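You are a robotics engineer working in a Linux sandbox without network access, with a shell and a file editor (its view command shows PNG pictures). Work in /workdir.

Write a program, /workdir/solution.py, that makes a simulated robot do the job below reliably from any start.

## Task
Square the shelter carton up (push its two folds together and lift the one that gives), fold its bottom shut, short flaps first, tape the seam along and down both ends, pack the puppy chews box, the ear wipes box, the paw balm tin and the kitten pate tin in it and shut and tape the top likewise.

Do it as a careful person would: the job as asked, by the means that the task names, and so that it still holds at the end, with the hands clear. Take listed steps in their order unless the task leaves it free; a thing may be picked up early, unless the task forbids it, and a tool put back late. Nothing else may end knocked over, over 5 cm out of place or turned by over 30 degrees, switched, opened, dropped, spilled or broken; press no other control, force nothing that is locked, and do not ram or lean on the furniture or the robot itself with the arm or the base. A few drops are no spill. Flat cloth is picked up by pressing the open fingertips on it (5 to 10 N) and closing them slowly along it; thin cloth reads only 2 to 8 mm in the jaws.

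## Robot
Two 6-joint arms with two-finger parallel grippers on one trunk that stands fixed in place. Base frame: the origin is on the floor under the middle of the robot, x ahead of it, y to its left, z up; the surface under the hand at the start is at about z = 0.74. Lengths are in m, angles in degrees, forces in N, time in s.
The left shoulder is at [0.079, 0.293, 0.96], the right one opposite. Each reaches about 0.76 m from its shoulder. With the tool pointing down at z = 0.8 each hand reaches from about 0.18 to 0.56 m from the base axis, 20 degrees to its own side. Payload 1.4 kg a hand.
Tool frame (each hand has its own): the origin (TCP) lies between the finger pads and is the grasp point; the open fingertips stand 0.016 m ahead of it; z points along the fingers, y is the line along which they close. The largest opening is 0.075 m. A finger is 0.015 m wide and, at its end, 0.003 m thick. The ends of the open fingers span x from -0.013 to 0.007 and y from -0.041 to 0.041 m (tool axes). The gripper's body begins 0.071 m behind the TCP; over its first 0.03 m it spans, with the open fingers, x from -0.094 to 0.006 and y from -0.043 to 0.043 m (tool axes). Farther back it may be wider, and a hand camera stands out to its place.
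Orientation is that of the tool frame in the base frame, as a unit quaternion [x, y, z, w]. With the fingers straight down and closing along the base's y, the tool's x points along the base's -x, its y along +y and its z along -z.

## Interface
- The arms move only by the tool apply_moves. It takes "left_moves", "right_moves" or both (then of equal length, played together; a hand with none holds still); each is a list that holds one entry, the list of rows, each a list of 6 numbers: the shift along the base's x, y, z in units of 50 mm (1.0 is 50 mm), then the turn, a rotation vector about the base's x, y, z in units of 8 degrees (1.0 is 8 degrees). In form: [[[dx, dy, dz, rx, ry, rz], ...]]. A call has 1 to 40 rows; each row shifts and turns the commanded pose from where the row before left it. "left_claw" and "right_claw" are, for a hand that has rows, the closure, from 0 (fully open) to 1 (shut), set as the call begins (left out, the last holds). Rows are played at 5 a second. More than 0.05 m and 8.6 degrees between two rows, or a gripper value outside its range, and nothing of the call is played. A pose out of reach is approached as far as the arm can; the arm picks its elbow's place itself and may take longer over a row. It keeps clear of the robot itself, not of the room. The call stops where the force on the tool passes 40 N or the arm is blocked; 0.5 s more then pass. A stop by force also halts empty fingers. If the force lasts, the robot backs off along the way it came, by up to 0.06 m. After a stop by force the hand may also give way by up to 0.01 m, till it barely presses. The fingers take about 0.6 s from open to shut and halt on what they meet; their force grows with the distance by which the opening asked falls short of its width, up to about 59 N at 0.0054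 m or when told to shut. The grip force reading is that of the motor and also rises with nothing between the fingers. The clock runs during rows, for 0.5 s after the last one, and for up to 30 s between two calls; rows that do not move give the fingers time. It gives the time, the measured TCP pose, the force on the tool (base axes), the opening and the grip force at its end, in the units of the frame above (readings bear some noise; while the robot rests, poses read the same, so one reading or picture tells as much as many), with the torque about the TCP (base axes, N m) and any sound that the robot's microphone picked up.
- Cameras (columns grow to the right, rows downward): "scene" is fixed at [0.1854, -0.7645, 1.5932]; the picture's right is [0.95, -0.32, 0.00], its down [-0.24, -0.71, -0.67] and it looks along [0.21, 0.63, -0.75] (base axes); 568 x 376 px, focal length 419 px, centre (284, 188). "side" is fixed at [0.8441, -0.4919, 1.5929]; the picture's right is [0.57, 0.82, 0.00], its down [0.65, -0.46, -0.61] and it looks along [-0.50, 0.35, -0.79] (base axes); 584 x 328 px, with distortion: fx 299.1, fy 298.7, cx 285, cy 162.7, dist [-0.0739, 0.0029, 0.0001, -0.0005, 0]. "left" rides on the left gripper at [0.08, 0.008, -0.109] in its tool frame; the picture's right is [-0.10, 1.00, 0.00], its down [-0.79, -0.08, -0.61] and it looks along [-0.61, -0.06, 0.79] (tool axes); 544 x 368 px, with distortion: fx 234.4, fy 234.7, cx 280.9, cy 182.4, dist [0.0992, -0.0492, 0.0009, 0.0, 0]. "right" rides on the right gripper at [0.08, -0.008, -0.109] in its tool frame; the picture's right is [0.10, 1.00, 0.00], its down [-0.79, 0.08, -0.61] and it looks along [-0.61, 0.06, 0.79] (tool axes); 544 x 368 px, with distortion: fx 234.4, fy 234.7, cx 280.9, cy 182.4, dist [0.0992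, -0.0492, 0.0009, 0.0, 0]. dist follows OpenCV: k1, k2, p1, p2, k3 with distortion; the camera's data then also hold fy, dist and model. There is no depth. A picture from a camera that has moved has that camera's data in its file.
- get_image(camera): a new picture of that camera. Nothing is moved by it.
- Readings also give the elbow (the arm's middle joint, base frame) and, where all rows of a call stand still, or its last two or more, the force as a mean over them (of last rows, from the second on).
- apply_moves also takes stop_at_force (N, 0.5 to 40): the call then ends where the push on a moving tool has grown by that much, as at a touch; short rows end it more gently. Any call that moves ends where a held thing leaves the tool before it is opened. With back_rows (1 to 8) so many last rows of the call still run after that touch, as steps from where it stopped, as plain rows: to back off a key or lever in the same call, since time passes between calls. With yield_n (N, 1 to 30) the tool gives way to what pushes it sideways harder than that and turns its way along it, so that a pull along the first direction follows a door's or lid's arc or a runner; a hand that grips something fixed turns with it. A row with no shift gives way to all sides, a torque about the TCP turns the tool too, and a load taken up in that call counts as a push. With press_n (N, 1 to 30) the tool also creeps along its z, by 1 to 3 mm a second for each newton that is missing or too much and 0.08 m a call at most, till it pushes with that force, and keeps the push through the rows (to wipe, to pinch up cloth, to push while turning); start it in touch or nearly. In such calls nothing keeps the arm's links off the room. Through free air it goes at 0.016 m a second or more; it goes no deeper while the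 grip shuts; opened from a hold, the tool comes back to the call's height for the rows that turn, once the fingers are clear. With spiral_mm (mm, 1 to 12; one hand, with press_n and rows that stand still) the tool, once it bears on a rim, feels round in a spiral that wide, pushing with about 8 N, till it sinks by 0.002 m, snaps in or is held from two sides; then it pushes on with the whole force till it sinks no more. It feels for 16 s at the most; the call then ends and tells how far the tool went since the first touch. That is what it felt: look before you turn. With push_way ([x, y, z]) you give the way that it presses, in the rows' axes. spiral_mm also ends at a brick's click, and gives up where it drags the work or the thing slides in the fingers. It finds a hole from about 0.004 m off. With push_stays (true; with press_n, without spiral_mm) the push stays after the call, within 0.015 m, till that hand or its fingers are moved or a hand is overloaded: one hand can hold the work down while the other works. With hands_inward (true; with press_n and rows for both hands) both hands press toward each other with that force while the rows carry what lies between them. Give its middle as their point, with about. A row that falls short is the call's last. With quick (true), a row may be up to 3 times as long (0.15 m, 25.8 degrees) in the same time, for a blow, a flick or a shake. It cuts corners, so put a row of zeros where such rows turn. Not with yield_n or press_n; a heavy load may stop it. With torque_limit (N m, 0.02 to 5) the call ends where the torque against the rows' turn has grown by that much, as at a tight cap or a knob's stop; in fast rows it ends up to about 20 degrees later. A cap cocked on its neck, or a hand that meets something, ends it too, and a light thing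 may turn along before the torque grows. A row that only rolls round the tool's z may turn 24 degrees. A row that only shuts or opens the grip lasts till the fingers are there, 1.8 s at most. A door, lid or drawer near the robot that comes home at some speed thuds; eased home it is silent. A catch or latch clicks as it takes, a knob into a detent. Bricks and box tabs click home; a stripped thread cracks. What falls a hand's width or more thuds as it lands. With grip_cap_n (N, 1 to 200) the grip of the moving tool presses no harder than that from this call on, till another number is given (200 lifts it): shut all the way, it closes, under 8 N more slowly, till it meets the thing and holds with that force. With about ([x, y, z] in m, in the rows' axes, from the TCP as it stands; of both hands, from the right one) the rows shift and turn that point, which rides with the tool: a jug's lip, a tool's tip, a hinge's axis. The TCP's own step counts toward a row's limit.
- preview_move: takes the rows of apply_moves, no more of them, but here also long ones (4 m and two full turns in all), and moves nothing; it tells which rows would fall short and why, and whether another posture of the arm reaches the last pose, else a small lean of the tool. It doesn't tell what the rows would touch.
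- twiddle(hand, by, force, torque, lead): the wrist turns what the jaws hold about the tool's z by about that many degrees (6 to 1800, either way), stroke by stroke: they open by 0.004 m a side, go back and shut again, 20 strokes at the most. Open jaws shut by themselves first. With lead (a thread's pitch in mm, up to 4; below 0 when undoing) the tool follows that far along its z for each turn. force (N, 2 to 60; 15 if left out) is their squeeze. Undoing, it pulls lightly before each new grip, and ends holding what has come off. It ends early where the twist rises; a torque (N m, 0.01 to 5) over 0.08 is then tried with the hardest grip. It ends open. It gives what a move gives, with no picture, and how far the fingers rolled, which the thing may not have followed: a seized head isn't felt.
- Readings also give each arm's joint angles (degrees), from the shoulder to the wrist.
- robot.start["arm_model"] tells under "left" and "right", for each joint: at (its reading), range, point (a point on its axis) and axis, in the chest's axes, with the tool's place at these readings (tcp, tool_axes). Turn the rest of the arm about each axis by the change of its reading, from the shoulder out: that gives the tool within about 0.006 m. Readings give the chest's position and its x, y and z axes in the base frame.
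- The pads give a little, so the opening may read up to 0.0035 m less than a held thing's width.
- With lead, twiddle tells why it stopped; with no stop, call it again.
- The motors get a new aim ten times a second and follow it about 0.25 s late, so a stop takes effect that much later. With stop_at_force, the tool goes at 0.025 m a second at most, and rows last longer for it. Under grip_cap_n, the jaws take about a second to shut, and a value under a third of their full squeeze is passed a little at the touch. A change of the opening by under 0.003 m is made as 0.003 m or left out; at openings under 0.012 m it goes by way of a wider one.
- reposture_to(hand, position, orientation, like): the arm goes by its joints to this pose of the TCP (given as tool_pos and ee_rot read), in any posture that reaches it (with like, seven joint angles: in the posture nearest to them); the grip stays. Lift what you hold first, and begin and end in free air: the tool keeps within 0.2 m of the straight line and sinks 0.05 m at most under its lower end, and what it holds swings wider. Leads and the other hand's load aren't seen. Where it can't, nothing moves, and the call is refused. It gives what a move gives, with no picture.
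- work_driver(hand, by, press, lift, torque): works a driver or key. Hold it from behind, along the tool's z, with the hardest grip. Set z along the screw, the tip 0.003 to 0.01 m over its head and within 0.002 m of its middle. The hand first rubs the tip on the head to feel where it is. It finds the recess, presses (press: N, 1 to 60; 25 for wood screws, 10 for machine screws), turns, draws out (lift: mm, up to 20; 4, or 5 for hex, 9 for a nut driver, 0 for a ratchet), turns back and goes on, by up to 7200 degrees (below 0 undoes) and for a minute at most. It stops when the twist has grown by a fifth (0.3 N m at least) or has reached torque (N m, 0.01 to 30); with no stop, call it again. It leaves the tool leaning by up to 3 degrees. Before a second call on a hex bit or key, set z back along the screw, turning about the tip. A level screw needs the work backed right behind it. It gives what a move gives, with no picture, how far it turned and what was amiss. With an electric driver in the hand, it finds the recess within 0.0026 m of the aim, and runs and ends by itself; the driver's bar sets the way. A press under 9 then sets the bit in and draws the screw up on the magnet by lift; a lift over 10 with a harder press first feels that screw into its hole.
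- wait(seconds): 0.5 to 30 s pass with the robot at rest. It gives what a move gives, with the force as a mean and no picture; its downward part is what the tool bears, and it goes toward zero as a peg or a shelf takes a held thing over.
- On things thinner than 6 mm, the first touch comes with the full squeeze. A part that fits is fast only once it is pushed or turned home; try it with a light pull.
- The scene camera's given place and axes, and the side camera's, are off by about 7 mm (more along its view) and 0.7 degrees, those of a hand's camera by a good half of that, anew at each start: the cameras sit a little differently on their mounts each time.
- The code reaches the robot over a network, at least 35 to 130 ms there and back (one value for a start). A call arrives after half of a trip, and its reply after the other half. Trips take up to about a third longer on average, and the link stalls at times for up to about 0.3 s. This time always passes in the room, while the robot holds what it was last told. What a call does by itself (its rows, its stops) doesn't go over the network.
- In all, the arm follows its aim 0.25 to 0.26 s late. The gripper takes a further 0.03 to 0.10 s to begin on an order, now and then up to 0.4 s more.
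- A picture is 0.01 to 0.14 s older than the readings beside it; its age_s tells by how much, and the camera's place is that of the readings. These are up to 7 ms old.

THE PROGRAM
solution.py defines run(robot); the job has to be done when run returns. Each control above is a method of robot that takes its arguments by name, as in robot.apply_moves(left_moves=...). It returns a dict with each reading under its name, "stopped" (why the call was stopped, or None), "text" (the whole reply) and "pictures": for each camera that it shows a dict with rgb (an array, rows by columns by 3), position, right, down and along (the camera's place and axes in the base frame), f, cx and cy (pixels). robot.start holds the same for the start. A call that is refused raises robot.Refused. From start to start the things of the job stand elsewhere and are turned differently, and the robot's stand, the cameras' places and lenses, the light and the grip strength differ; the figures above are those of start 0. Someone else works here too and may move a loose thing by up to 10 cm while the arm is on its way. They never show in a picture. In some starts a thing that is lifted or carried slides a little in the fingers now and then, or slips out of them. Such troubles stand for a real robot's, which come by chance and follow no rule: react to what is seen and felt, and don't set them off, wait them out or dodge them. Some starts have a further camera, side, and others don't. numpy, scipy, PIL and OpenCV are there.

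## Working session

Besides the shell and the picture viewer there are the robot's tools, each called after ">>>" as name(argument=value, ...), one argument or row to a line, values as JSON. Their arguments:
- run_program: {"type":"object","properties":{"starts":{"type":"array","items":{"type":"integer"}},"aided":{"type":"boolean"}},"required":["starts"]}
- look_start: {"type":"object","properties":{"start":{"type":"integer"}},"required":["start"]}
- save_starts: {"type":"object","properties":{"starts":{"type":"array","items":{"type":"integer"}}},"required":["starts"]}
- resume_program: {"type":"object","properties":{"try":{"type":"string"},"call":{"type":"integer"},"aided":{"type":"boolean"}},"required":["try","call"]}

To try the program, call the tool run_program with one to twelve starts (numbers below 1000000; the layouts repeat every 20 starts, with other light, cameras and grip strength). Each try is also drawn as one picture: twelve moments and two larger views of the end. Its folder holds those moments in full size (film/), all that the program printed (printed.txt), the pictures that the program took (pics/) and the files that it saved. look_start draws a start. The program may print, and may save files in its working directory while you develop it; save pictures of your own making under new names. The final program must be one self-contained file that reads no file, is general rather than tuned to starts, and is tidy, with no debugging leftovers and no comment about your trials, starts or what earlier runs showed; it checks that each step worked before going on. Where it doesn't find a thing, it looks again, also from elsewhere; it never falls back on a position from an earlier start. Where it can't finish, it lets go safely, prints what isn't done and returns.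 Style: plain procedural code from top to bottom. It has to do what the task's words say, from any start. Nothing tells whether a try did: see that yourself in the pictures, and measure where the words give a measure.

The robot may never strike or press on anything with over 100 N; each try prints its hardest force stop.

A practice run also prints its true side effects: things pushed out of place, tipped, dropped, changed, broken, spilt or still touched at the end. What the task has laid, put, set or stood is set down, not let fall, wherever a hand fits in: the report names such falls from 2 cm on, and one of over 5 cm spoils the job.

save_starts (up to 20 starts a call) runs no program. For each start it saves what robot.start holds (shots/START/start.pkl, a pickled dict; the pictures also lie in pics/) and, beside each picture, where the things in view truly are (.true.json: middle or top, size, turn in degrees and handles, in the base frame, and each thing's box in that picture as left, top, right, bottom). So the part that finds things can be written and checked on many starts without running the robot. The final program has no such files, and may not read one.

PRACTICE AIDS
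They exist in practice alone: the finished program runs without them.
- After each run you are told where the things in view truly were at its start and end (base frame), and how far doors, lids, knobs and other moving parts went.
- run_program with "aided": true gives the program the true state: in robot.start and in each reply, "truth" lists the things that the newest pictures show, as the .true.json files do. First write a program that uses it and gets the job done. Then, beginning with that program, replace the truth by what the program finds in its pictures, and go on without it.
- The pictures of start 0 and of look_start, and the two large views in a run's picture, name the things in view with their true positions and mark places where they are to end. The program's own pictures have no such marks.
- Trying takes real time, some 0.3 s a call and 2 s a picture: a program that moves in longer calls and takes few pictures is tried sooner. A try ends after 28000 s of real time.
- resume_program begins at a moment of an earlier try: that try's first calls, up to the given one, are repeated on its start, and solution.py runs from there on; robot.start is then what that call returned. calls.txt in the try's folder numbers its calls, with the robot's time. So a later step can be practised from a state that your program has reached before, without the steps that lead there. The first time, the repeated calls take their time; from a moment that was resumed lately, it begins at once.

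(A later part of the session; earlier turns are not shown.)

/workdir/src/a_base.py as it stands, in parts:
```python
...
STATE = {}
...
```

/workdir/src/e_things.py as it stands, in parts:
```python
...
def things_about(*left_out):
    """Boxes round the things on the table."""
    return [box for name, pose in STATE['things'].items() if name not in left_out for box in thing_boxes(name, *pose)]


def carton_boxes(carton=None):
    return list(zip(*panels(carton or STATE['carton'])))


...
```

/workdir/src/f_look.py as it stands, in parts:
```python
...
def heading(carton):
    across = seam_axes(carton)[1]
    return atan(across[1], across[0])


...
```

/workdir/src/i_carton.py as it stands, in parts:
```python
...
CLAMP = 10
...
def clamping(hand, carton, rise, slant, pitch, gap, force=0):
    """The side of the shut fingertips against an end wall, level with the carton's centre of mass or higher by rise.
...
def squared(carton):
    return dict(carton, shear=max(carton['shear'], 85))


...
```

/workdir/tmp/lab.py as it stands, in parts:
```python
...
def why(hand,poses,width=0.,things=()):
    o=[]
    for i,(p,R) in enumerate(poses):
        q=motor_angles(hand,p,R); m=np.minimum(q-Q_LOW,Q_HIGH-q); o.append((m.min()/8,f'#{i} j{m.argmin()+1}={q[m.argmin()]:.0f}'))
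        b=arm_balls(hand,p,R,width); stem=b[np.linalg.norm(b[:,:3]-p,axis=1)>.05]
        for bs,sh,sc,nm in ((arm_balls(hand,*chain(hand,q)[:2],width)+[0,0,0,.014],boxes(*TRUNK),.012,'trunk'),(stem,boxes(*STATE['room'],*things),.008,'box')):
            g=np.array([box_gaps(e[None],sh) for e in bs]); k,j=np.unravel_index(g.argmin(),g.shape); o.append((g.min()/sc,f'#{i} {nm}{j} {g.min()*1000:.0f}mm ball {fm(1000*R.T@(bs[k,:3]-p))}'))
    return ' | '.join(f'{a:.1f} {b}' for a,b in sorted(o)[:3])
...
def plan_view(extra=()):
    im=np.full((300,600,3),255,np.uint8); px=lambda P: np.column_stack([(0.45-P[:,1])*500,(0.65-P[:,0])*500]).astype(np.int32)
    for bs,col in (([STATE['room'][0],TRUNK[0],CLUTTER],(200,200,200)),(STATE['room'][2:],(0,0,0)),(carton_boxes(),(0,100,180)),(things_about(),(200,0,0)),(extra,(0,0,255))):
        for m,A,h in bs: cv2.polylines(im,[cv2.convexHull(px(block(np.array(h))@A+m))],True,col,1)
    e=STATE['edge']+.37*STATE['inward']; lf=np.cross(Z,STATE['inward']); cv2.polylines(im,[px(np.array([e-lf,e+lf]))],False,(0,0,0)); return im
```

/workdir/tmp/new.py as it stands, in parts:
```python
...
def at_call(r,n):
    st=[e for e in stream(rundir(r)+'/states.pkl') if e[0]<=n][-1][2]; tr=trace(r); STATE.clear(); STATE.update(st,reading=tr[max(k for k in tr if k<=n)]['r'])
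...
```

```bash
cd /workdir && cat src/a_base.py src/b_move.py
```

```text
"""Sets the shelter carton up, tapes its bottom, packs the four goods and tapes its top.

Lengths are in metres, angles in degrees. The arms are calibrated against their cameras first; from
then on all poses are true poses in the base frame, and only move() and tool() deal with the readings.
"""
import contextlib
import functools
import itertools
import math

import cv2
import numpy as np
from scipy.spatial.transform import Rotation

X, Y, Z = np.eye(3)
SIDE = {'left': 1.0, 'right': -1.0}
OTHER = {'left': 'right', 'right': 'left'}
TABLE = 0.74
STATE = {}


class Failed(Exception):
    """A step could not be done."""


class NoPosture(Failed):
    """The arms cannot do a step where the things now are."""


class Slipped(Failed):
    """A thing has slipped out of the fingers."""


class Displaced(Failed):
    """The carton is no longer where it was seen."""


# ---------------------------------------------------------------- geometry

def vec(*values):
    return np.array(values, float)


def unit(v):
    return v / np.linalg.norm(v, axis=-1, keepdims=True)


def sin(angle):
    return math.sin(math.radians(angle))


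def cos(angle):
    return math.cos(math.radians(angle))


def tan(angle):
    return math.tan(math.radians(angle))


def atan(y, x):
    return math.degrees(math.atan2(y, x))


def wrap(angle, period=360):
    return (angle + period / 2) % period - period / 2


def turn(rotation):
    """The matrix of a rotation vector."""
    return cv2.Rodrigues(np.radians(rotation))[0]


def turn_between(start, end):
    return np.degrees(Rotation.from_matrix(end @ start.T).as_rotvec())


def frame(z, x):
    """Axes whose z is the given one and whose x lies nearest to the given one."""
    z = unit(z)
    x = unit(x - z * (x @ z))
    return np.column_stack([x, np.cross(z, x), z])


def nudged(p, R, change):
    """A pose shifted and turned in its own axes."""
    return p + R @ change[:3], R @ turn(change[3:])


def block(half, middle=0 * Z):
    return middle + half * np.array(list(itertools.product((-1, 1), repeat=3)))


def drum(radius, heights, middle=0 * Z):
    return middle + np.array([(radius * cos(a), radius * sin(a), z) for a in range(0, 360, 15) for z in heights])


def solve(misfit, x, spread, rounds, trust=1.0):
    """Robust least squares for unknowns that are expected within spread of zero."""
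    for _ in range(rounds):
        r = misfit(x)
        J = np.stack([(misfit(x + 1e-3 * d) - r) / 1e-3 for d in np.diag(spread)], 1)
        weight = trust / (1 + r * r)
        x = x - spread * np.linalg.solve((J.T * weight) @ J + np.eye(len(x)), J.T @ (weight * r) + x / spread)
    return x


# ---------------------------------------------------------------- arm model

Q_LOW = vec(-148, -88, 25, -88, 2, -118)
Q_HIGH = vec(173, 118, 175, 88, 178, 118)
UPPER, FORE, FORE_UP, WRIST, HAND, CRANK, FINGER = 0.264, 0.245, 0.06, 0.0739, 0.1664, 0.044, 0.016
SAG = vec(0, 0, 0, 0.45, 0.45, 0.45)
GIVE = vec(0.174, 0.174, 0.143, 4.18, 4.24, 5.21) + SAG


def chain(hand, q):
    """The tool's place and axes at these joint angles, with a point on each joint's axis and that axis."""
    s = SIDE[hand]
    root = vec(0.06, 0.3 * s, 0.96)
    R1 = turn(-s * q[0] * Z)
    R2 = R1 @ turn(q[1] * Y)
    R3 = R2 @ turn(q[2] * Y)
    R4 = R3 @ turn(q[3] * Y)
    R = R4 @ turn(-s * (q[4] - 90) * X) @ turn(-s * q[5] * Z)
    shoulder = root + 0.02 * R1[:, 0]
    elbow = shoulder + UPPER * R2[:, 2]
    wrist = elbow + R3 @ [-FORE_UP, 0, FORE]
    knuckle = wrist + WRIST * R4[:, 2]
    points = np.array([root, shoulder, elbow, wrist, knuckle, knuckle])
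    axes = np.array([-s * Z, R1[:, 1], R1[:, 1], R1[:, 1], -s * R4[:, 0], -s * R[:, 2]])
    return knuckle + R @ [CRANK, 0, HAND], R, points, axes


def joints_for(hand, p, R):
    """The joint angles of a tool pose; beyond the arm's length the elbow comes out below its limit."""
    s = SIDE[hand]
    w = p - R @ [CRANK, 0, HAND] - [0.06, 0.3 * s, 0.96]
    swing = atan(w[1], w[0])
    R = turn(-swing * Z) @ R
    pitch = (atan(R[0, 2], R[2, 2]) + 30) % 360 - 30
    R = turn(-pitch * Y) @ R
    side = atan(-R[1, 2], R[2, 2])
    R = turn(-side * X) @ R
    out, up = math.hypot(w[0], w[1]) - 0.02 - WRIST * sin(pitch), w[2] - WRIST * cos(pitch)
    fore = math.hypot(FORE, FORE_UP)
    stretch = (out * out + up * up - UPPER ** 2 - fore ** 2) / (2 * UPPER * fore)
    bend = math.degrees(math.acos(max(-1.0, min(1.0, stretch))))
    lift = atan(out, up) - atan(fore * sin(bend), UPPER + fore * cos(bend))
    elbow = bend + atan(FORE_UP, FORE)
    return vec(-s * swing, lift, elbow, pitch - lift - elbow, 90 - s * side, -s * atan(R[1, 0], R[0, 0]))


def joint_torques(links, forces):
    """The torques that forces, each given with its point, put on the joints."""
    return sum((links[3] * np.cross(point - links[2], force)).sum(1) for force, point in forces)


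def droop(hand, q):
    """How far the wrist's joints sag under the gripper's weight, unseen by the readings."""
    links = chain(hand, q)
    motor = links[2][4] + 0.05 * SIDE[hand] * links[3][4]
    body = links[0] + links[1] @ [-0.04, 0, -0.1]
    return SAG * joint_torques(links, [(-4.6 * Z, motor), (-3.9 * Z, links[2][4]), (-6.9 * Z, body)]) * [1, 1, 1, 1, 1, 0]


def read_pose(hand, reading):
    return np.array(reading[hand + '_tool_pos']), Rotation.from_quat(reading[hand + '_ee_rot']).as_matrix()


def motor_angles(hand, p, R):
    """The joint readings at which the tool truly has this pose."""
    arm = STATE['arms'][hand]
    q = joints_for(hand, p - arm['shift'], R)
    return q - arm['offsets'] - droop(hand, q)


def true_pose(hand, q):
    """The true pose of the tool at these joint readings."""
    arm = STATE['arms'][hand]
    q = q + arm['offsets']
    p, R = chain(hand, q + droop(hand, q))[:2]
    return p + arm['shift'], R


def tool(hand):
    """Where the tool is now; the load that keeps the joints off their aim also bends them unseen."""
    q, aim = (joints_for(hand, *pose) for pose in (read_pose(hand, STATE['reading']), STATE['aim'][hand]))
    return true_pose(hand, q + (q - aim) * SAG / (GIVE - SAG))


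def fingertip(hand):
    p, R = tool(hand)
    return p + FINGER * R[:, 2]


def opening(hand):
    return STATE['reading'][hand + '_gripper_width']


def margin(q):
    """Degrees left to the nearest joint limit."""
    return min((q - Q_LOW).min(), (Q_HIGH - q).min())


def loaded(hand, p, R, forces):
    """The pose to aim at so that the soft arm stands at p, R while it exerts forces, each at its point."""
    shift = STATE['arms'][hand]['shift']
    q = joints_for(hand, p - shift, R)
    if q[2] < Q_LOW[2]:
        return p, R
    p, R = chain(hand, q + GIVE * joint_torques(chain(hand, q), forces))[:2]
    return p + shift, R


def touch(hand, point, R, force=0 * Z):
    """The pose to aim at so that the fingertips press at point with this force."""
    return loaded(hand, point - FINGER * R[:, 2], R, [(force, point)])


# ---------------------------------------------------------------- free space

def balls_along(a, b, radius_a, radius_b, count):
    return np.linspace([*a, radius_a], [*b, radius_b], count)


@functools.lru_cache(None)
def hand_balls(width):
    """Balls (x, y, z, radius) that cover the gripper and its camera, in the tool's frame."""
    parts = [balls_along((-0.044, 0, -0.12), (-0.044, 0, -0.166), 0.031, 0.031, 3),
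             balls_along((0, 0, -0.125), (0.06, 0, -0.12), 0.008, 0.008, 4), [(0.085, 0, -0.118, 0.02)]]
    for s in (-1, 1):
        end, root = s * (width / 2 + 0.002), s * (width / 2 + 0.022)
        parts += [balls_along((0.001, end, 0.004), (-0.005, root, -0.063), 0.005, 0.009, 6),
                  balls_along((-0.014, end, 0.004), (-0.08, root, -0.064), 0.005, 0.009, 7),
                  balls_along((-0.009, s * 0.028, -0.086), (-0.079, s * 0.028, -0.086), 0.018, 0.018, 4)]
    return np.vstack(parts)


def placed(balls, p, R):
    return np.column_stack([balls[:, :3] @ R.T + p, balls[:, 3]])


def arm_balls(hand, p, R, width):
    """Balls that cover the whole arm at this tool pose."""
    _, _, (_, shoulder, elbow, wrist, knuckle, _), axes = chain(hand, joints_for(hand, p, R))
    fore = wrist - elbow
    bend = elbow + 0.095 * fore + 0.222 * np.cross(fore, axes[2])
    motor = 0.068 * SIDE[hand] * axes[4]
    return np.vstack([placed(hand_balls(round(width, 3)), p, R),
                      balls_along(shoulder, elbow, 0.04, 0.045, 6)[1:], balls_along(bend, wrist, 0.042, 0.038, 7),
                      balls_along(knuckle + motor / 2, knuckle + motor, 0.036, 0.036, 2)])


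def boxes(*items):
    """Boxes, each given by its middle, its axes as rows and its half sizes, gathered into three arrays."""
    return [np.array(part, float) for part in zip(*items)]


def box_gaps(balls, shape):
    """The gap between the balls and each of the boxes."""
    d = np.abs(np.einsum('bkj,nbj->nbk', shape[1], balls[:, None, :3] - shape[0])) - shape[2]
    return (np.linalg.norm(np.maximum(d, 0), axis=2) + np.minimum(d.max(2), 0) - balls[:, None, 3]).min(0)


def ball_gap(a, b):
    return (np.linalg.norm(a[:, None, :3] - b[:, :3], axis=2) - a[:, None, 3] - b[:, 3]).min()


TRUNK = [((0.045, 0, 0.868), np.eye(3), (0.115, 0.45, 0.025)), ((-0.045, 0, 1.3), np.eye(3), (0.04, 0.04, 0.42))]


# ---------------------------------------------------------------- moving

REST = vec(-55, 0, 85, 70, 90, 0)
ROW_UNITS = vec(0.05, 0.05, 0.05, 8, 8, 8)
EMPTY = np.zeros((0, 4))


def play(rows, options):
    """Makes one call to the robot and keeps track of the hands' aims; tells whether all rows were played in full."""
    reading = STATE['reading'] = STATE['robot'].apply_moves(**options, **{f'{hand}_moves': [rows[hand]] for hand in rows})
    through = not reading['stopped'] and not any('out of reach' in key for key in reading)
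    for hand in rows:
        p, R = STATE['aim'][hand]
        for row in np.array(rows[hand]) * ROW_UNITS:
            p, R = p + row[:3], turn(row[3:]) @ R
        if not through:
            p, R = read_pose(hand, reading)
            p, R = touch(hand, p + FINGER * R[:, 2], R, -np.array(reading[hand + '_contact_force']))
            STATE['doubt'][hand] = 1
        STATE['aim'][hand] = p, R
    return through


def holds(hand, width):
    return opening(hand) > width - 0.007 and STATE['reading'][hand + '_grip_force'] > 3


def move(ways, step=0.03, swing=7.0, pause=0, claw=None, **options):
    """Leads the hands through their lists of poses, in step with each other; tells whether they got through."""
    aims = {hand: [STATE['aim'][hand]] for hand in ways}
    for hand, way in ways.items():
        for pose in way:
            q = motor_angles(hand, *pose)
            if margin(q) < -15:
                raise NoPosture(f'the {hand} hand cannot reach its next pose')
            aims[hand].append(chain(hand, np.clip(q, Q_LOW + 0.5, Q_HIGH - 0.5))[:2])
    legs = {hand: [np.r_[b[0] - a[0], turn_between(a[1], b[1])] for a, b in zip(way, way[1:])]
            for hand, way in aims.items()}
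    rows = {hand: [] for hand in ways}
    for together in zip(*legs.values()):
        count = 1 + int(max(max(np.linalg.norm(leg[:3]) / step, np.linalg.norm(leg[3:]) / swing) for leg in together))
        for hand, leg in zip(legs, together):
            rows[hand] += [(leg / count / ROW_UNITS).tolist()] * count
    for hand in ways:
        rows[hand] += [[0.0] * 6] * pause
        if claw is not None:
            options[hand + '_claw'] = claw
    through = all(play({hand: rows[hand][first:first + 40] for hand in ways}, options)
                  for first in range(0, max(map(len, rows.values())), 40))
    load = STATE['load']
    if load and not holds(load['hand'], load['width']):
        raise Slipped(f"the {load['name']} slips out of the fingers")
    return through


def claw_for(width):
    return 1 - min(width / 0.075, 1.0)


def grip(hand, claw, pause=3, **options):
    move({hand: []}, pause=pause, claw=claw, **options)


def take_up(hand, name, width, balls):
    """Notes that a hand has gripped a thing, which these balls cover."""
    p, R = tool(hand)
    STATE['held'][hand] = placed(balls, -R.T @ p, R.T)
    STATE['load'] = dict(hand=hand, name=name, width=width, origin=(p, R), place=STATE['things'].pop(name))


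def release(spare):
    """Opens the fingers by this much on what they hold."""
    load, STATE['load'] = STATE['load'], None
    STATE['held'][load['hand']] = EMPTY
    grip(load['hand'], claw_for(max(load['width'], opening(load['hand'])) + spare))


def body(hand, p, R, width=0.0):
    """Balls that cover the arm and what it holds."""
    return np.vstack([arm_balls(hand, p, R, max(width, opening(hand))), placed(STATE['held'][hand], p, R)])


def route(hand, goal, width):
    """A free way by the joints from the hand's present aim to a pose, on which the fingers may open this wide.

    The wrist stays in front of the shoulder's upright axis, and the fingers never point straight up."""
    start, end = joints_for(hand, *STATE['aim'][hand]), motor_angles(hand, *goal)
    other, shape = body(OTHER[hand], *tool(OTHER[hand])), boxes(*obstacles())

    def gaps(q):
        balls = body(hand, *true_pose(hand, q), width)
        root, shoulder, *_, knuckle = chain(hand, q)[2]
        return np.r_[box_gaps(balls, shape), ball_gap(balls, other), (knuckle - root) @ unit(shoulder - root) - 0.03, sin(q[1:4].sum() / 2) - 0.3]

    def line(corners, pace):
        return np.vstack([np.linspace(a, b, int(np.abs(b - a).max() / pace) + 2)[1:] for a, b in zip(corners, corners[1:])])

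    ends = np.minimum(gaps(start), gaps(end))
    dice = np.random.default_rng(0)
    for attempt in range(1500):
        need = np.minimum(ends - 0.004, 0.035 if attempt < 500 else 0.015)
        shares = np.sort(dice.random((min(attempt, 1 + attempt // 300 % 2), 6)), 0)
        corners = start + (end - start) * shares + dice.normal(0, 6 + attempt % 300 / 12, shares.shape)
        corners = [start, *np.clip(corners, Q_LOW + 8, Q_HIGH - 8), end]
        if all((gaps(q) >= need).all() for q in itertools.chain(corners[1:-1], line(corners, 4))):
            return [true_pose(hand, q) for q in line(corners, 11)]
    raise Failed(f'the {hand} hand finds no free way')


def refine_aim(hand):
    """After a stop the robot's aim is known only roughly; it is averaged from where the hand comes to rest in free air."""
    (p, R), (place, axes), share = STATE['aim'][hand], read_pose(hand, STATE['reading']), STATE['doubt'][hand]
    STATE['aim'][hand] = p + share * (place - p), turn(share * turn_between(R, axes)) @ R
    STATE['doubt'][hand] = share / (1 + share) * (share > 0.15)


def travel(hand, goal, claw=None):
    """Takes a hand through free air to a pose."""
    for _ in range(3):
        through = move({hand: route(hand, goal, 0 if claw is None else 0.075 * (1 - claw))}, step=0.045, swing=8.4, claw=claw)
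        if through and STATE['doubt'][hand] and not len(STATE['held'][hand]):
            refine_aim(hand)
            move({hand: [goal]})
        p, R = tool(hand)
        if through or np.linalg.norm(p - goal[0]) < 0.012:
            return
        move({hand: [(p + 0.02 * (X + Z), R)]})
    raise Failed(f'the {hand} hand was stopped on its way')


def rest(hand):
    if np.abs(joints_for(hand, *STATE['aim'][hand]) - REST).max() > 1:
        travel(hand, true_pose(hand, REST))


def aimed_arm(hand, pose, width=0.0):
    """Balls that cover the arm where the robot itself reckons it to be when it is aimed at a pose."""
    return arm_balls(hand, *chain(hand, motor_angles(hand, *pose))[:2], width)


def freedom(hand, pose, width=0.0):
    """How freely the arm can be aimed at a pose: by its joint limits, and by the distance that it keeps from its trunk."""
    score = margin(motor_angles(hand, *pose)) / 8
    return score if score < 0 else min(score, (box_gaps(aimed_arm(hand, pose, width), boxes(*TRUNK)).min() - 0.014) / 0.012)


def ease(hand, poses, width=0.0, things=()):
    """How well a hand can take all these poses: 1 or more with room to spare, below 0 not at all."""
    others, worst = boxes(*TRUNK, *STATE['room'], *things), np.inf
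    for p, R in poses:
        worst = min(worst, freedom(hand, (p, R), width))
        if worst < 0:
            break
        balls = arm_balls(hand, p, R, width)
        worst = min(worst, box_gaps(balls[np.linalg.norm(balls[:, :3] - p, axis=1) > 0.05], others).min() / 0.008)
    return worst


def choose(options, score, what):
    """The first of the options that scores 1, else the best that is possible at all."""
    best, best_score = None, 0.1
    for option in options:
        value = score(option)
        if value >= 1:
            return option
        if value > best_score:
            best, best_score = option, value
    if best is None:
        raise NoPosture(f'no posture to {what}')
    return best
```

```bash
cd /workdir && cat src/j_tape.py && cat tmp/new.py && cat build.py && cat dev/dbg.py
```

```text
# ---------------------------------------------------------------- taping

END = HALF_LENGTH + CARD
TAIL = 0.052
LEADER = np.array([(x, y, z) for x, y in ((0.103, -0.007), (0.131, -0.049)) for z in (0.008, 0.024)])
LEAN = 54
READY = END + ROLLER_RADIUS + 0.03, -0.02, -5


def seam_point(carton, right, away, up):
    """A point given from the middle of the shut flaps' outer face."""
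    along, across = seam_axes(carton)
    return carton['middle'] + right * along + away * across + (HALF_HEIGHT + CARD / 2 + up) * Z


def gun_at(carton, right, up, lean):
    """The gun's pose with its roller at a point of the seam and its handle leaning to the left.

    Low on the left wall it also cants away from the robot, which keeps the wrist off the trunk."""
    along = seam_axes(carton)[0]
    ahead, back = sin(lean) * along - cos(lean) * Z, cos(lean) * along + sin(lean) * Z
    point = seam_point(carton, right, 0, up)
    cant = np.interp(point[2] - TABLE, (0.055, 0.1), (8, 0)) * (right < 0)
    R = turn(-cant * along) @ np.column_stack([ahead, back, np.cross(ahead, back)])
    return point - R @ ROLLER, R


def rolling(carton, right, up, lean, leftward=0, down=0):
    return carrying_gun(*gun_at(carton, right, up, lean), -leftward * seam_axes(carton)[0] - down * Z)


def roller_error(right, up):
    """By how much the roller is to the right of a point of the seam, beyond it and above it."""
    p, R = gun_in_hand()
    return np.array([*seam_axes(STATE['carton']), Z]) @ (p + R @ ROLLER - seam_point(STATE['carton'], right, 0, up))


def roll(steps, steadying=None, corrections=2):
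    """Takes the roller through steps, making up what the soft arm leaves over in the directions in which the roller is free.

    Where the roller first presses on a face, it feels where that face is. The left hand may push against it meanwhile."""
    carton, felt, trim = STATE['carton'], STATE['felt'], STATE['trim']
    for right, up, lean, leftward, down in steps:
        pressed = np.array([leftward != 0, False, down > 1])
        for left_over in range(corrections, -1, -1):
            aimed = dict(carton, middle=carton['middle'] + (felt + trim) @ [*seam_axes(carton), Z])
            ways = {'right': [rolling(aimed, right, up, lean, leftward, down)]}
            move(ways | {'left': [steadying(0.6 * leftward)]} if steadying else ways, step=0.006)
            error = roller_error(right, up) - felt
            if not left_over or np.abs(error[~pressed]).max() < 0.0045 or np.abs(error * pressed).max() > 0.025:
                break
            trim[~pressed] = np.clip(trim - 0.8 * np.clip(error, -0.012, 0.012), -0.02, 0.02)[~pressed]
        first = pressed & (felt == 0)
        felt[first] = np.clip(error - 0.0025 * X, -0.008, 0.008)[first]


def gauge_gun():
    """Measures with the left camera, from both sides of the seam, how the gun sits in the fingers.

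    The free edge of the tape that runs to the roller tells most about that, so it counts several times."""
    p, R = gun_in_hand()
    pics = [look_from('left', p, around(p, atan(-R[1, 1], -R[0, 1]) + aside, 25, 0.28), claw=0)[0] for aside in (-25, 25)]
    pics = [located(dict(pic, held={hand: EMPTY for hand in SIDE})) for pic in pics]
    for count in (0, 4):
        pose, agree, _ = fit_parts(pics, coloured_parts(GUN) + count * [('amber', LEADER)], p, R, vec(0.006, 0.004, 0.015, 0.1, 3, 1))
        if agree > 60:
            p, R = pose
    place, axes = tool('right')
    STATE['gun grasp'] = R.T @ (place - p), R.T @ axes


def holding(carton, up, force=0, rightward=0):
    """The left hand with a finger on each long flap, near their left ends."""
    along = seam_axes(carton)[0]
    return touch('left', seam_point(carton, -0.085, 0, up), frame(-Z + tan(35) * along, -along), rightward * along - force * Z)


def hold_flaps():
    carton = STATE['carton']
    travel('left', holding(carton, 0.082), claw=0)
    move({'left': [holding(carton, 0.047), holding(carton, 0.03, 6)]}, step=0.01)
    for up, force, claw in ((0.017, 11, 0.25), (0.005, 13, 0.5), (0.0, 13, 0.6)):
        move({'left': [holding(carton, up, force)]}, step=0.005, claw=claw, grip_cap_n=200)
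    STATE['carton'] = with_flaps(carton, 90.0, 90.0)


def last_edge():
    """The roller's steps to the left edge, round it without a load, and down the left wall."""
    r, lean = ROLLER_RADIUS, LEAN
    return [(-0.07, r, lean - 20, 0, 7), (0.008 - END, r, lean - 12, 0, 7), (0.004 - END, r + 0.003, lean - 10, 0, 0),
            (-END - r - 0.008, r + 0.002, lean - 4, 0, 0), (-END - r - 0.008, -0.011, lean, 0, 0),
            (-END - r, -0.011, lean, -7, 0.5), (-END - r, -TAIL, lean, -7, 0.5)]


def bracing(carton, style, up, force=0, rightward=0):
    """The shut left hand on the far flap, where it steadies the carton while the gun passes."""
    right, away, bearing, tilt, spin = style
    lean = turn(bearing * Z) @ seam_axes(carton)[0]
    return touch('left', seam_point(carton, right, away, up), frame(tan(tilt) * lean - Z, -lean) @ turn(spin * Z),
                 rightward * seam_axes(carton)[0] - force * Z)


def brace_style(carton):
    """The score and style of the best way to steady the carton; the robot keeps a wide gap between its arms."""
    guns = np.vstack([placed(GUN_BALLS, *gun_at(carton, *step[:3])) for step in last_edge()])
    arms = np.vstack([aimed_arm('right', rolling(carton, *step), HANDLE_WIDTH) for step in last_edge()])
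    walls = carton_boxes(carton)

    def score(style):
        pose = bracing(carton, style, 0.002)
        reach = min(ease('left', [pose, raised(pose, 0.03)], things=walls), freedom('left', bracing(carton, style, 0.002, 14)))
        if reach < 0:
            return reach - 9
        apart = ball_gap(aimed_arm('left', bracing(carton, style, 0.002, 14)), arms)
        return min(reach, ball_gap(arm_balls('left', *pose, 0.0), guns) / 0.022, (apart - 0.048) / 0.015, 3.5 + np.dot(style, (5, -10, 0, -0.025, 0)))

    styles = itertools.product((-0.06, -0.03, 0.0), (0.048, 0.059), range(-78, 1, 10), (45, 52, 59, 66, 72), range(-90, 31, 20))
    return max((score(style), style) for style in styles)


def taping_ease(carton):
    """How well both hands can tape a carton that stands like this, clear of the boards behind it."""
    STATE['gun grasp'] = hand_on_gun(0 * Z, np.eye(3), 1)
    score = min(*(freedom('right', rolling(carton, *step), HANDLE_WIDTH) for step in [READY] + last_edge()),
                0.5 + box_gaps(placed(GUN_BALLS, *gun_at(carton, *READY)), boxes(*STATE['room'][1:])).min() / 0.02)
    return min(score, brace_style(carton)[0] / 1.1) if score > 0 else score


def lay_tape():
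    """Holds the flaps shut and tapes up the right wall, along the seam and down the left wall."""
    r = ROLLER_RADIUS
    take_gun(1)
    move({'right': [carrying_gun(*raised(gun_in_hand(), 0.06))]})
    travel('right', rolling(STATE['carton'], *READY))
    check_carton()
    gauge_gun()
    hold_flaps()
    carton = STATE['carton']
    STATE.update(felt=np.zeros(3), trim=np.zeros(3))
    roll([(END + r + 0.012, -TAIL, -5, 0, 0), (END + r, -TAIL, -5, 7, 0), (END + r, -0.01, -5, 7, 0), (END + r + 0.003, -0.008, -5, 0, 0),
          (END + r, r, -5, 0, 0), (END - 0.01, r + 0.004, -5, 0, 0), (END - 0.01, r, -5, 0, 7), (0.05, r, 0, 0, 7), (0.0, r, 5, 0, 7)],
         functools.partial(holding, carton, 0, 13))
    p, R = tool('left')
    move({'left': [(p + 0.003 * Z, R), (p + 0.02 * Z, R)]}, step=0.005)
    move({'left': [(p + 0.06 * Z - 0.08 * seam_axes(carton)[0], R)]})
    rest('left')
    STATE['felt'][0] = 0
    roll(last_edge()[:1])
    brace = functools.partial(bracing, carton, brace_style(carton)[1])
    travel('left', brace(0.03), claw=1)
    move({'left': [brace(0.002), brace(0.002, 14)]}, step=0.008)
    steadying = functools.partial(brace, 0.002, 14)
    roll(last_edge()[1:3], steadying, corrections=0)
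    roll(last_edge()[3:] + [(-END - r - 0.012, -TAIL, LEAN, 0, 0)], steadying)
    move({'left': [brace(0.002), brace(0.04)]}, step=0.01)
    rest('left')
    move({'right': [rolling(carton, -END - r - 0.03, 0.06, LEAN), rolling(carton, -END, 0.09, 20)]}, step=0.025)
    travel('right', carrying_gun(*raised(STATE['gun park'], 0.07)))
    lay_gun(*STATE['gun park'])


def bare_spots(carton):
    """How many points of the seam, and of the end walls below it, look like the card beside them."""
    along, wall = seam_axes(carton)[0], seam_point(carton, END, 0, -0.03)
    eyes = [eye for eye in around(wall, heading(carton) - 105, 40, 0.24) if unit(eye - wall) @ along > 0.42]
    pics, count = STATE['last look'] + look_from('right', wall, eyes, claw=0), 0
    spots = [(right, 0, Z) for right in np.linspace(-0.095, 0.095, 15)]
    spots += [(side * END, -down, side * along) for side in (1, -1) for down in (0.012, 0.022, 0.032, 0.042)]
    for right, up, normal in spots:
        points = np.array([seam_point(carton, right, away, up) for away in (-0.012, 0.012, -0.045, 0.045)])
        contrasts = [abs(sample(pic[channel], project(pic, points)).ravel() @ [0.5, 0.5, -0.5, -0.5]) for pic in pics for channel in ('warm', 'light')
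                     if unit(pic['eye'][0] - points[0]) @ normal > 0.3 and visible(pic, points).all()]
        count += max(contrasts, default=1) < 0.075
    return count


def tape_seam():
    for _ in range(3):
        stand_at(*STATE['taping stand'])
        lay_tape()
        carton = look_at_carton(STATE['carton'], with_flaps(STATE['carton'], long=50.0))
        shut = carton[upper_end(carton)][:2].min() > 75
        if shut and bare_spots(carton) < 2:
            return
    if not shut:
        raise Failed('the tape does not hold the flaps')
    print(f'The tape holds the {upper_end(carton)} shut, but part of the seam still looks bare.')
import pickle, json, glob, sys, os, time
for f in sorted(glob.glob('/workdir/src/*.py')): exec(open(f).read())
np.set_printoptions(precision=4, suppress=True, linewidth=200)
fm=lambda v: ','.join(f'{x:.0f}' if abs(x) > 0.5 else '0' for x in np.ravel(v))
def load_start(s): return pickle.load(open(f'/workdir/shots/{s}/start.pkl','rb'))
def start_truth(s):
    d={}
    for f in glob.glob(f'/workdir/shots/{s}/pics/*.true.json'):
        for t in json.load(open(f))['things']: d[t['name'].replace('shelter carton ','')]=t
    return d
class Fake: pass
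def fresh(st):
    r=Fake(); r.start=st; STATE.clear()
    STATE.update(robot=r,reading=st,arms={h:dict(offsets=np.zeros(6),shift=np.zeros(3)) for h in SIDE},mounts={n:np.zeros(6) for n in st['pictures']},held={h:np.zeros((0,4)) for h in SIDE},aim={h:read_pose(h,st) for h in SIDE},things={})
def old_shot(f):
    f=f.rsplit('.',1)[0]; d=pickle.load(open(f+'.pkl','rb')); p=d['pic']; p['rgb']=cv2.imread(f+'.png')[...,::-1].copy(); STATE['reading']=d['last']; return prepared(f.split('_')[-1],p)
def rundir(r): return sorted(glob.glob('/workdir/runs/'+(r.replace('_','_start') if '_' in r else r+'_*')))[0]
def stream(f):
    with open(f,'rb') as o:
        while True:
            try: yield pickle.load(o)
            except EOFError: return
def trace(r): return {e['n']:e for e in stream(rundir(r)+'/trace.pkl')}
def at_call(r,n):
    st=[e for e in stream(rundir(r)+'/states.pkl') if e[0]<=n][-1][2]; tr=trace(r); STATE.clear(); STATE.update(st,reading=tr[max(k for k in tr if k<=n)]['r'])
def shot(r,n):
    f=glob.glob(f'{rundir(r)}/s{n:03d}_*.pkl')[0]; d=pickle.load(open(f,'rb')); STATE.clear(); STATE.update(d['state'],reading=d['reading'])
    p=prepared(d['pic']['name'],dict(d['pic'],rgb=cv2.imread(f[:-3]+'png')[...,::-1].copy())); p['tr']=d['tr']; p['true']=d['carton']; return p
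"""build.py final | build.py LAST [extra.py] | build.py LAST [extra.py] from=RUN step=K (or call=N first=K)"""
import sys,glob,pickle,base64,re,py_compile
a=[x for x in sys.argv[1:] if '=' not in x]; o=dict(x.split('=') for x in sys.argv[1:] if '=' in x)
s=''.join(open(f).read() for f in sorted(glob.glob('/workdir/src/*.py')))
def states(d):
    with open(d+'/states.pkl','rb') as f:
        while True:
            try: yield pickle.load(f)
            except EOFError: return
if a[0]!='final':
    s+=open('/workdir/dev/dbg.py').read()+f'LAST = {a[0]}\n'
    if 'from' in o:
        opts=[]
        for i,name in enumerate(o['from'].split(',')):
          for d in sorted(glob.glob('/workdir/runs/'+(name.replace('_','_start') if '_' in name else name+'_*'))):
            hit=[e for e in states(d) if (e[1]==int(o['step']) if 'step' in o else e[0]==int(o['call'].split(',')[i]))]
            if not hit: continue
            n,k,st=hit[-1]; clock=[float(l.split()[1]) for l in open(d+'/calls.txt') if l.startswith(f'{n} ')][0]
            opts.append((clock,n,st)); print('resume',d.split('/')[-1],'call',n)
        s+=f"FIRST = {o.get('first',o.get('step',99))}\nRESUME = {base64.b64encode(pickle.dumps(opts))!r}\n"
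    for f in a[1:]: s+=open(f).read()
open('/workdir/solution.py','w').write(s); py_compile.compile('/workdir/solution.py',doraise=True)


# ================================================================ DEBUG LAYER (dev builds only)
import pickle, base64, sys, time, traceback
np.set_printoptions(precision=4, suppress=True, linewidth=200)
fm = lambda v: ','.join(f'{x:.0f}' if abs(x) > 0.5 else '0' for x in np.ravel(v))
DBG = dict(n=0, tr={}, now={})
def log(*a, f='log.txt'):
    with open(f, 'a') as o: print(*a, file=o)
def note(*a):
    log(*a, f='sum.txt'); log('##', *a)
def short(t): return t['name'].replace('shelter carton ', '')
def true_carton(tr):
    th = [tr[n]['now'] if n != 'back wall' else 180 - tr[n]['now'] for n in ('left wall', 'right wall', 'back wall') if n in tr]
    if not th: return None
    names = ['front', 'back', 'left', 'right']
    c = dict(middle=0 * Z, axes=np.eye(3), shear=th[0], **{e: np.array([(tr.get(f'{w} {e} flap') or DBG['tr'].get(f'{w} {e} flap') or {'now': 0})['now'] for w in names], float) for e in ('bottom', 'top')})
    mids = panels(c)[0]; A = []; B = []
    for i, w in enumerate(names):
        for j, n in enumerate(('shelter carton' if w == 'front' else w + ' wall', w + ' bottom flap', w + ' top flap')):
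            if n in tr: A.append(mids[3 * i + j]); B.append(tr[n]['centre'])
    if len(A) < 3: return None
    A = np.array(A); B = np.array(B)
    if np.linalg.svd(A - A.mean(0))[1][1] < 0.03: return None
    R = Rotation.align_vectors(B - B.mean(0), A - A.mean(0))[0].as_matrix()
    return dict(c, middle=B.mean(0) - R @ A.mean(0), axes=R)
def show_carton(c):
    R = c['axes']; f = np.cross(Z, R[:, 0])
    return f"C {fm(c['middle'] * 1000)} y{heading(c):.0f} p{atan(R[2, 1], R[:, 1] @ f):.0f} r{np.degrees(np.arcsin(R[2, 0])):.0f} s{c['shear']:.0f} b{fm(c['bottom'])} t{fm(c['top'])}"
def caller():
    names = [f.name for f in traceback.extract_stack()[:-2] if f.name not in ('move', 'together', 'g', 'grip', 'roll', 'play', '<genexpr>')]
    return names[-1]
def caller2(): return [f.name for f in traceback.extract_stack()[:-3] if f.name not in ('move', 'together', 'g', 'grip', 'roll', '<listcomp>', 'play', '<genexpr>')][-1]
pick0 = pick
def pick(name, *a):
    DBG.update(name=name, picking=1); r = pick0(name, *a); DBG['picking'] = 0
    (log if r else note)(f"   {DBG['n']} pick {name.split()[1]} {a[0]} {fm(a[1:])} {r}"); return r
class Proxy:
    def __init__(s, r): s.r = r; s.start = r.start; s.Refused = r.Refused; s.keep(r.start)
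    def keep(s, r):
        DBG['now'] = {short(t): t for t in r.get('truth') or []}
        for n in (*GOODS, 'red tape gun'):
            if n in DBG['now'] and 'arms' in STATE and 'left_tool_pos' in r:
                q = np.array(DBG['now'][n]['centre']); hs = [STATE['load']['hand']] if STATE.get('load') and n.endswith(STATE['load']['name']) else []
                if hs:
                    p, R = true_pose(hs[0], joints_for(hs[0], *read_pose(hs[0], r))); q = R.T @ (q - p)
                was = DBG.setdefault('rel', {}).get(n)
                if not was or was[0] != hs or DBG.get('picking'): DBG['rel'][n] = hs, q
                elif np.linalg.norm(q - was[1]) > 0.011: (log if (caller2() == 'release' and np.linalg.norm(q - was[1]) < 0.022) or ('gun' in n and hs and np.linalg.norm(q - was[1]) < 0.016) or (not hs and n in GOODS and n not in STATE['things']) else note)(f"   *{DBG['n']} {caller2()} {n.split()[-2]} {'slid' if hs else 'moved'} {fm((q - was[1]) * 1000)}"); DBG['rel'][n] = hs, q
        DBG['tr'].update(DBG['now']); c = true_carton(DBG['now']); o = DBG.get('carton')
        if c and o and caller2() in ('travel', 'pack', 'release', 'photograph', 'take_gun', 'lay_gun', 'pick') and (np.linalg.norm(c['middle'] - o['middle']) > 0.006 or abs(heading(c) - heading(o)) > 3): note(f"   *{DBG['n']} {caller2()} carton moved {fm((c['middle'] - o['middle']) * 1000)} y{heading(c) - heading(o):.0f}")
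        if c: DBG['carton'] = c
        return c
    def apply_moves(s, **k):
        r = s.r.apply_moves(**k); DBG['n'] += 1; c = s.keep(r); o = f"{DBG['n']} {caller()}"
        for h in SIDE:
            if h + '_moves' in k:
                p, R = true_pose(h, joints_for(h, *read_pose(h, r)))
                o += f" |{h[0]} {fm((p + FINGER * R[:, 2]) * 1000)} F{fm(r[h + '_contact_force'])}" + (f" w{r[h + '_gripper_width'] * 1000:.0f}" if h + '_claw' in k else '')
        if c and show_carton(c) != DBG.get('said'): DBG['said'] = show_carton(c); o += ' | ' + DBG['said']
        log(o)
        odd = {a: b for a, b in r.items() if b and a not in ('text', 'clock', 'truth', 'pictures') and not a.startswith(('left_', 'right_', 'chest', 'left joints', 'right joints', 'stops so far', 'stopped in'))}
        if odd:
            text = ' '.join(f'{a}: {b}'[:70] for a, b in odd.items())
            (log if list(odd) == ['heard'] and set(text[7:].split(', ')) <= {'rip', 'snap'} else note)(f"   !{DBG['n']} {caller()} {text}")
        with open('trace.pkl', 'ab') as f: pickle.dump(dict(n=DBG['n'], k=k, r={a: b for a, b in r.items() if a not in ('pictures', 'text')}), f)
        return r
    def get_image(s, **k):
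        r = s.r.get_image(**k); DBG['n'] += 1; s.keep(r); return r
def spy(name, show):
    f = globals()[name]
    def g(*a, **k):
        r = f(*a, **k); t = show(r, *a)
        if t: note(f"   {DBG['n']} {t}")
        return r
    globals()[name] = g
recover0 = recover_load
def recover_load(): note(f"   {DBG['n']} SLIPPED {STATE['load']['name']}"); recover0()
check0 = check_carton
def check_carton(*a):
    try: check0(*a); DBG.pop('share', 0)
    except Displaced: note(f"   {DBG['n']} DISPLACED {DBG.pop('share', 0):.2f}"); raise
def plain_state(): return {k: v for k, v in STATE.items() if k not in ('robot', 'reading', 'last look')}
def keep_pic(pic, *a):
    pickle.dump(dict(pic={k: v for k, v in pic.items() if k not in ('rgb', 'warm', 'light', 'green')}, state=plain_state(), tr=DBG['tr'], carton=DBG.get('carton'),
                     reading={a: b for a, b in STATE['reading'].items() if a not in ('pictures', 'text', 'truth')}), open(f"s{DBG['n']:03d}_{pic['name']}.pkl", 'wb'))
    cv2.imwrite(f"s{DBG['n']:03d}_{pic['name']}.png", pic['rgb'][..., ::-1])
def keep_state(*a):
    with open('states.pkl', 'ab') as f: pickle.dump((DBG['n'], None, plain_state()), f)
def say_spot(r, pics, name, near, within):
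    if within == 0.14 and not r: return
    t = DBG['tr'].get('red tape gun' if name == GUN else name)
    if not r: return f'spot {name} FAILED'
    p, R = STATE['things'][name]
    if not t: return f'spot {name.split()[1]} {r:.2f} {fm(p[:2] * 1000)}'
    e = (p - t['centre'])[:2] * 1000; a = 0 if name.endswith('tin') else wrap(atan(R[1, 0], R[0, 0]) - t['yaw'], 90)
    text = f"spot {name.split()[1]} {r:.2f} err {fm(e)} a{a:.0f}"
    if r < 0.6 or np.abs(e).max() > 9 or abs(a) > 5: return text
    log('##', text)
def say_carton(c, *a):
    t = DBG.get('carton'); end = upper_end(c)
    if not t: return f"look {DBG.get('share', 0):.2f} " + show_carton(c)
    sh = DBG.pop('share', 0); text = f"look {sh:.2f} err {fm((c['middle'] - t['middle']) * 1000)} y{heading(c) - heading(t):.0f} s{c['shear'] - t['shear']:.0f} f{fm(c[end] - t[end])} TRUE {show_carton(t)}"
    if not a and not sh: return text.split(' y')[0]
    if sh < 0.6 or np.abs(c['middle'] - t['middle']).max() > 0.008 or abs(heading(c) - heading(t)) > 3 or abs(c['shear'] - t['shear']) > 4: return text
    log('##', text)
spy('prepared', keep_pic); spy('move', keep_state); spy('spot', say_spot); spy('look_at_carton', say_carton)
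spy('bare_spots', lambda r, *a: r and f'bare {r}'); spy('in_carton', lambda r, n: not r and 'not seen in carton')
spy('fit_carton', lambda r, *a: DBG.update(share=max(r[1], DBG.get('share', 0))))
spy('calibrate', lambda r, *a: f'calibrated {r:.2f} ' + say_carton(STATE['carton']))
def gun_off(p, R, t):
    """true minus believed: along the gun at its middle; sideways at handle, middle, roller"""
    c, h = R.T @ (t['centre'] - p), R.T @ (t['handles'][0] - p)
    return vec(c[0], c[1], h[2], c[2], c[2] + (c[2] - h[2]) * 0.1415 / (c[0] - h[0])) * 1000
gauge0 = gauge_gun
def gauge_gun():
    was = gun_in_hand(); gauge0(); t = DBG['tr']['red tape gun']; note(f"   {DBG['n']} gauge {fm(gun_off(*was, t))} -> {fm(gun_off(*gun_in_hand(), t))}")
def say_roller(e, right, up):
    t, c = DBG['now'].get('red tape gun'), DBG.get('carton'); p, R = gun_in_hand()
    if t and c and 'handles' in t:
        o = gun_off(p, R, t); q = p + R @ (ROLLER + o[[0, 1, 4]] / 1000)
        log(f"##    roller {fm(vec(right, up) * 1000)} err {fm(e * 1000)} true {fm(np.array([*seam_axes(c), Z]) @ (q - seam_point(c, right, 0, up)) * 1000)} trim {fm(STATE['trim'] * 1000)} felt {fm(STATE['felt'] * 1000)}")
spy('roller_error', say_roller)
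FIRST, LAST, RESUME, EXTRA = 0, 99, None, None
def run(robot):
    robot = Proxy(robot)
    if RESUME:
        options = pickle.loads(base64.b64decode(RESUME))
        _, DBG['n'], state = min(options, key=lambda o: abs(o[0] - robot.start['clock'])); STATE.update(state, robot=robot, reading=robot.start); STATE.setdefault('doubt', dict(left=0, right=0)); STATE.setdefault('load', dict(hand='right', name=GUN, width=0.022, origin=state['taken at']) if len(state['held']['right']) > 8 else None); STATE['room'][:2] = furniture(STATE['edge'], STATE['room'][0][1])
    else: begin(robot)
    try:
        for k, (name, f) in list(enumerate(job()))[FIRST:LAST + 1]:
            with open('states.pkl', 'ab') as o: pickle.dump((DBG['n'], k, plain_state()), o)
            log(f"## {k} {name} @{DBG['n']} t{STATE['reading']['clock']:.0f}"); print(f"[{k}@{DBG['n']}]", end='', file=open('sum.txt', 'a')); attempt(f)
        with open('states.pkl', 'ab') as o: pickle.dump((DBG['n'], LAST + 1, plain_state()), o)
        if EXTRA: EXTRA()
        note(f"END @{DBG['n']} t{STATE['reading']['clock']:.0f}")
    except Exception as e:
        note(f"FAIL @{DBG['n']} {e!r} " + '<'.join(x.name + ':' + str(x.lineno) for x in traceback.extract_tb(e.__traceback__)[-1:0:-1] if x.name != 'g'))
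```

```bash
cd /workdir && cat > tmp/t1.py <<'E'
exec(open('tmp/lab.py').read())
at_call('075_41',234)
c=STATE['carton']; print(c, heading(c), STATE['bench'], STATE['taping stand'], STATE['things'].keys())
c=squared(c)
things=things_about()+carton_boxes(c)
print(len(STATE['room']),len(things_about()))
for hand in ('right',):
  for slant in (38,34,30,25):
    for pitch in range(110,195,10):
        poses=[clamping(hand,c,0,slant,pitch,*press) for press in ((0,0),(0.025,0),(0,CLAMP))]
        print(slant,pitch,why(hand,poses,0.,things))
cv2.imwrite('tmp/m.png',cv2.resize(plan_view(),None,fx=2,fy=2))
E
python3 tmp/t1.py; cat runs/075_start41*/sum.txt; grep -n "" runs/075_start41*/log.txt | tail -8
```

```text
{'middle': array([ 0.3668, -0.1602,  0.8665]), 'axes': array([[ 0.6286, -0.    ,  0.7777],
       [-0.7777, -0.    ,  0.6286],
       [ 0.    , -1.    , -0.    ]]), 'shear': np.float64(89.04349187779914), 'bottom': array([88.2476, 90.3756, 88.6813, 90.    ]), 'top': array([0., 0., 0., 0.])} 38.948271704588265 [ 0.3759 -0.1404  0.74  ] (array([ 0.3609, -0.1554,  0.74  ]), np.float64(34.88574008069821)) dict_keys(['puppy chews box', 'ear wipes box', 'paw balm tin', 'kitten pate tin', 'tape gun'])
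7 7
38 110 -6.7 #1 box1 -54mm ball -26,-66,-166 | -3.8 #0 box1 -30mm ball -33,-67,-166 | -2.5 #2 box1 -20mm ball -35,-67,-166
38 120 -6.4 #1 box1 -51mm ball -43,-68,-166 | -3.3 #0 box1 -26mm ball -48,-68,-166 | -2.0 #2 box1 -16mm ball -51,-68,-166
38 130 -6.1 #1 box1 -49mm ball -55,-67,-166 | -3.0 #0 box1 -24mm ball -59,-66,-166 | -1.7 #2 box1 -13mm ball -61,-66,-166
38 140 -5.9 #1 box1 -48mm ball -64,-65,-166 | -2.8 #0 box1 -23mm ball -67,-64,-166 | -1.5 #2 box1 -12mm ball -70,-63,-166
38 150 -6.0 #1 box1 -48mm ball -71,-62,-166 | -2.9 #0 box1 -23mm ball -74,-61,-166 | -1.6 #2 box1 -13mm ball -77,-60,-166
38 160 -6.3 #1 box1 -50mm ball -78,-59,-166 | -3.1 #0 box1 -25mm ball -80,-57,-166 | -1.8 #2 box1 -15mm ball -82,-56,-166
38 170 -6.7 #1 box1 -53mm ball -83,-55,-166 | -3.5 #0 box1 -28mm ball -86,-54,-166 | -2.3 #1 j4=106
38 180 -6.3 #1 box1 -51mm ball -81,-47,-161 | -4.1 #0 box1 -33mm ball -90,-50,-166 | -4.1 #2 box1 -33mm ball -90,-50,-166
38 190 -5.2 #1 box1 -41mm ball -71,-37,-147 | -4.1 #1 j4=121 | -4.1 #0 j4=121
34 110 -5.4 #1 box1 -43mm ball -40,-68,-166 | -2.2 #0 box1 -18mm ball -49,-68,-166 | -1.1 #2 box1 -9mm ball -51,-68,-166
34 120 -4.8 #1 box1 -38mm ball -53,-67,-166 | -1.6 #0 box1 -13mm ball -59,-66,-166 | -0.5 #2 box23 -4mm ball -4,18,-50
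34 130 -4.4 #1 box1 -36mm ball -62,-66,-166 | -1.3 #0 box1 -10mm ball -67,-64,-166 | -0.8 #2 box23 -6mm ball -4,18,-50
34 140 -4.3 #1 box1 -34mm ball -69,-63,-166 | -1.1 #0 box1 -9mm ball -73,-61,-166 | -0.3 #2 box15 -2mm ball -4,18,-50
34 150 -4.4 #1 box1 -35mm ball -76,-60,-166 | -1.2 #0 box1 -10mm ball -79,-58,-166 | -0.0 #2 box1 -0mm ball -81,-57,-166
34 160 -4.7 #1 box1 -37mm ball -81,-57,-166 | -1.5 #0 box1 -12mm ball -84,-55,-166 | -0.3 #2 box1 -2mm ball -86,-54,-166
34 170 -5.1 #1 box1 -41mm ball -86,-53,-166 | -2.0 #0 box1 -16mm ball -88,-52,-166 | -1.1 #1 j4=97
34 180 -5.6 #1 box1 -45mm ball -90,-49,-166 | -3.4 #1 j4=115 | -2.8 #2 j4=110
34 190 -4.4 #1 box1 -35mm ball -78,-37,-152 | -3.8 #1 j4=119 | -3.8 #0 j4=118
30 110 -3.5 #1 box1 -28mm ball -56,-67,-166 | -1.0 #2 box23 -8mm ball -4,18,-50 | -0.1 #0 box1 -1mm ball -64,-65,-166
30 120 -3.0 #1 box1 -24mm ball -63,-65,-166 | -1.2 #2 box23 -9mm ball -4,18,-50 | 0.3 #0 box1 3mm ball -69,-63,-166
30 130 -2.7 #1 box1 -21mm ball -69,-63,-166 | -1.0 #2 box24 -8mm ball -4,18,-50 | 0.6 #0 box1 5mm ball -74,-61,-166
30 140 -2.6 #1 box1 -20mm ball -75,-61,-166 | -0.9 #2 box15 -7mm ball -4,18,-50 | 0.7 #0 box1 5mm ball -78,-59,-166
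30 150 -2.7 #1 box1 -21mm ball -80,-58,-166 | 0.0 #2 box15 0mm ball -4,18,-50 | 0.5 #0 box1 4mm ball -83,-56,-166
30 160 -3.0 #1 box1 -24mm ball -84,-55,-166 | 0.2 #2 box23 1mm ball -47,-12,-30 | 0.2 #0 box1 1mm ball -87,-53,-166
30 170 -3.5 #1 box1 -28mm ball -88,-51,-166 | -0.4 #2 j4=91 | -0.3 #0 box1 -3mm ball -91,-49,-166
30 180 -4.1 #1 box1 -33mm ball -92,-48,-166 | -2.6 #1 j4=109 | -2.0 #2 j4=104
30 190 -3.6 #1 j4=117 | -3.6 #0 j4=116 | -3.6 #2 j4=116
25 110 -1.1 #2 box14 -8mm ball -5,22,-63 | -0.7 #1 box1 -5mm ball -73,-61,-166 | 0.6 #0 box23 5mm ball -47,12,-30
25 120 -0.9 #2 box14 -7mm ball -5,22,-63 | -0.4 #1 box1 -3mm ball -74,-61,-166 | 0.7 #0 box23 6mm ball -9,28,-86
25 130 -1.0 #2 box15 -8mm ball -5,22,-63 | -0.2 #1 box1 -2mm ball -77,-59,-166 | 0.8 #0 box23 7mm ball -4,18,-50
25 140 -1.0 #2 box15 -8mm ball -4,18,-50 | -0.2 #1 box1 -2mm ball -81,-57,-166 | 0.8 #0 box23 7mm ball -4,18,-50
25 150 -0.4 #1 box1 -3mm ball -84,-55,-166 | -0.2 #2 box23 -2mm ball -47,-12,-30 | 0.7 #0 box23 6mm ball -47,12,-30
25 160 -0.8 #1 box1 -6mm ball -88,-52,-166 | -0.4 #2 box23 -4mm ball -47,-12,-30 | 0.5 #0 box23 4mm ball -47,12,-30
25 170 -1.4 #1 box1 -11mm ball -91,-49,-166 | -0.4 #2 box23 -4mm ball -47,-12,-30 | 0.4 #2 j4=84
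25 180 -2.1 #1 box1 -16mm ball -95,-45,-166 | -1.1 #1 j4=97 | -1.1 #2 j4=97
25 190 -3.3 #1 j4=114 | -2.7 #0 j4=110 | -2.7 #2 j4=110
[0@0]   37 calibrated 0.82 look 0.00 err -4,-1,0
[1@43][2@53][3@53]   60 pick wipes left 74,-20,0 False
   67 spot pate 0.58 err -2,-3 a0
[4@74][5@110][6@132][7@142][8@154][9@174]   187 gauge -3,-1,5,4,3 -> -1,4,4,3,2
   *221 travel tape slid 13,-4,11
[10@234]FAIL @234 Failed('the carton could not be turned') tip_over:1691<attempt:2035
235:226 lay_gun |r 35,-578,832 F-1,0,-1
236:227 travel |r 281,-277,1038 F-1,0,0 | C 368,-160,866 y39 p-90 r0 s90 b90,90,91,91 t1,0,0,0
237:228 travel |r 275,-258,1050 F0,0,0
238:230 travel |l 258,-50,1038 F1,0,0
239:## look 0.75 err -1,0,0 y-0 s-0 f-2,0,-2,-1 TRUE C 368,-160,866 y39 p-90 r0 s90 b90,90,91,91 t1,0,0,0
240:233 travel |r 433,-261,952 F-1,0,-1 w75
241:## 10 lay the carton on its side @234 t525
242:## FAIL @234 Failed('the carton could not be turned') tip_over:1691<attempt:2035
```

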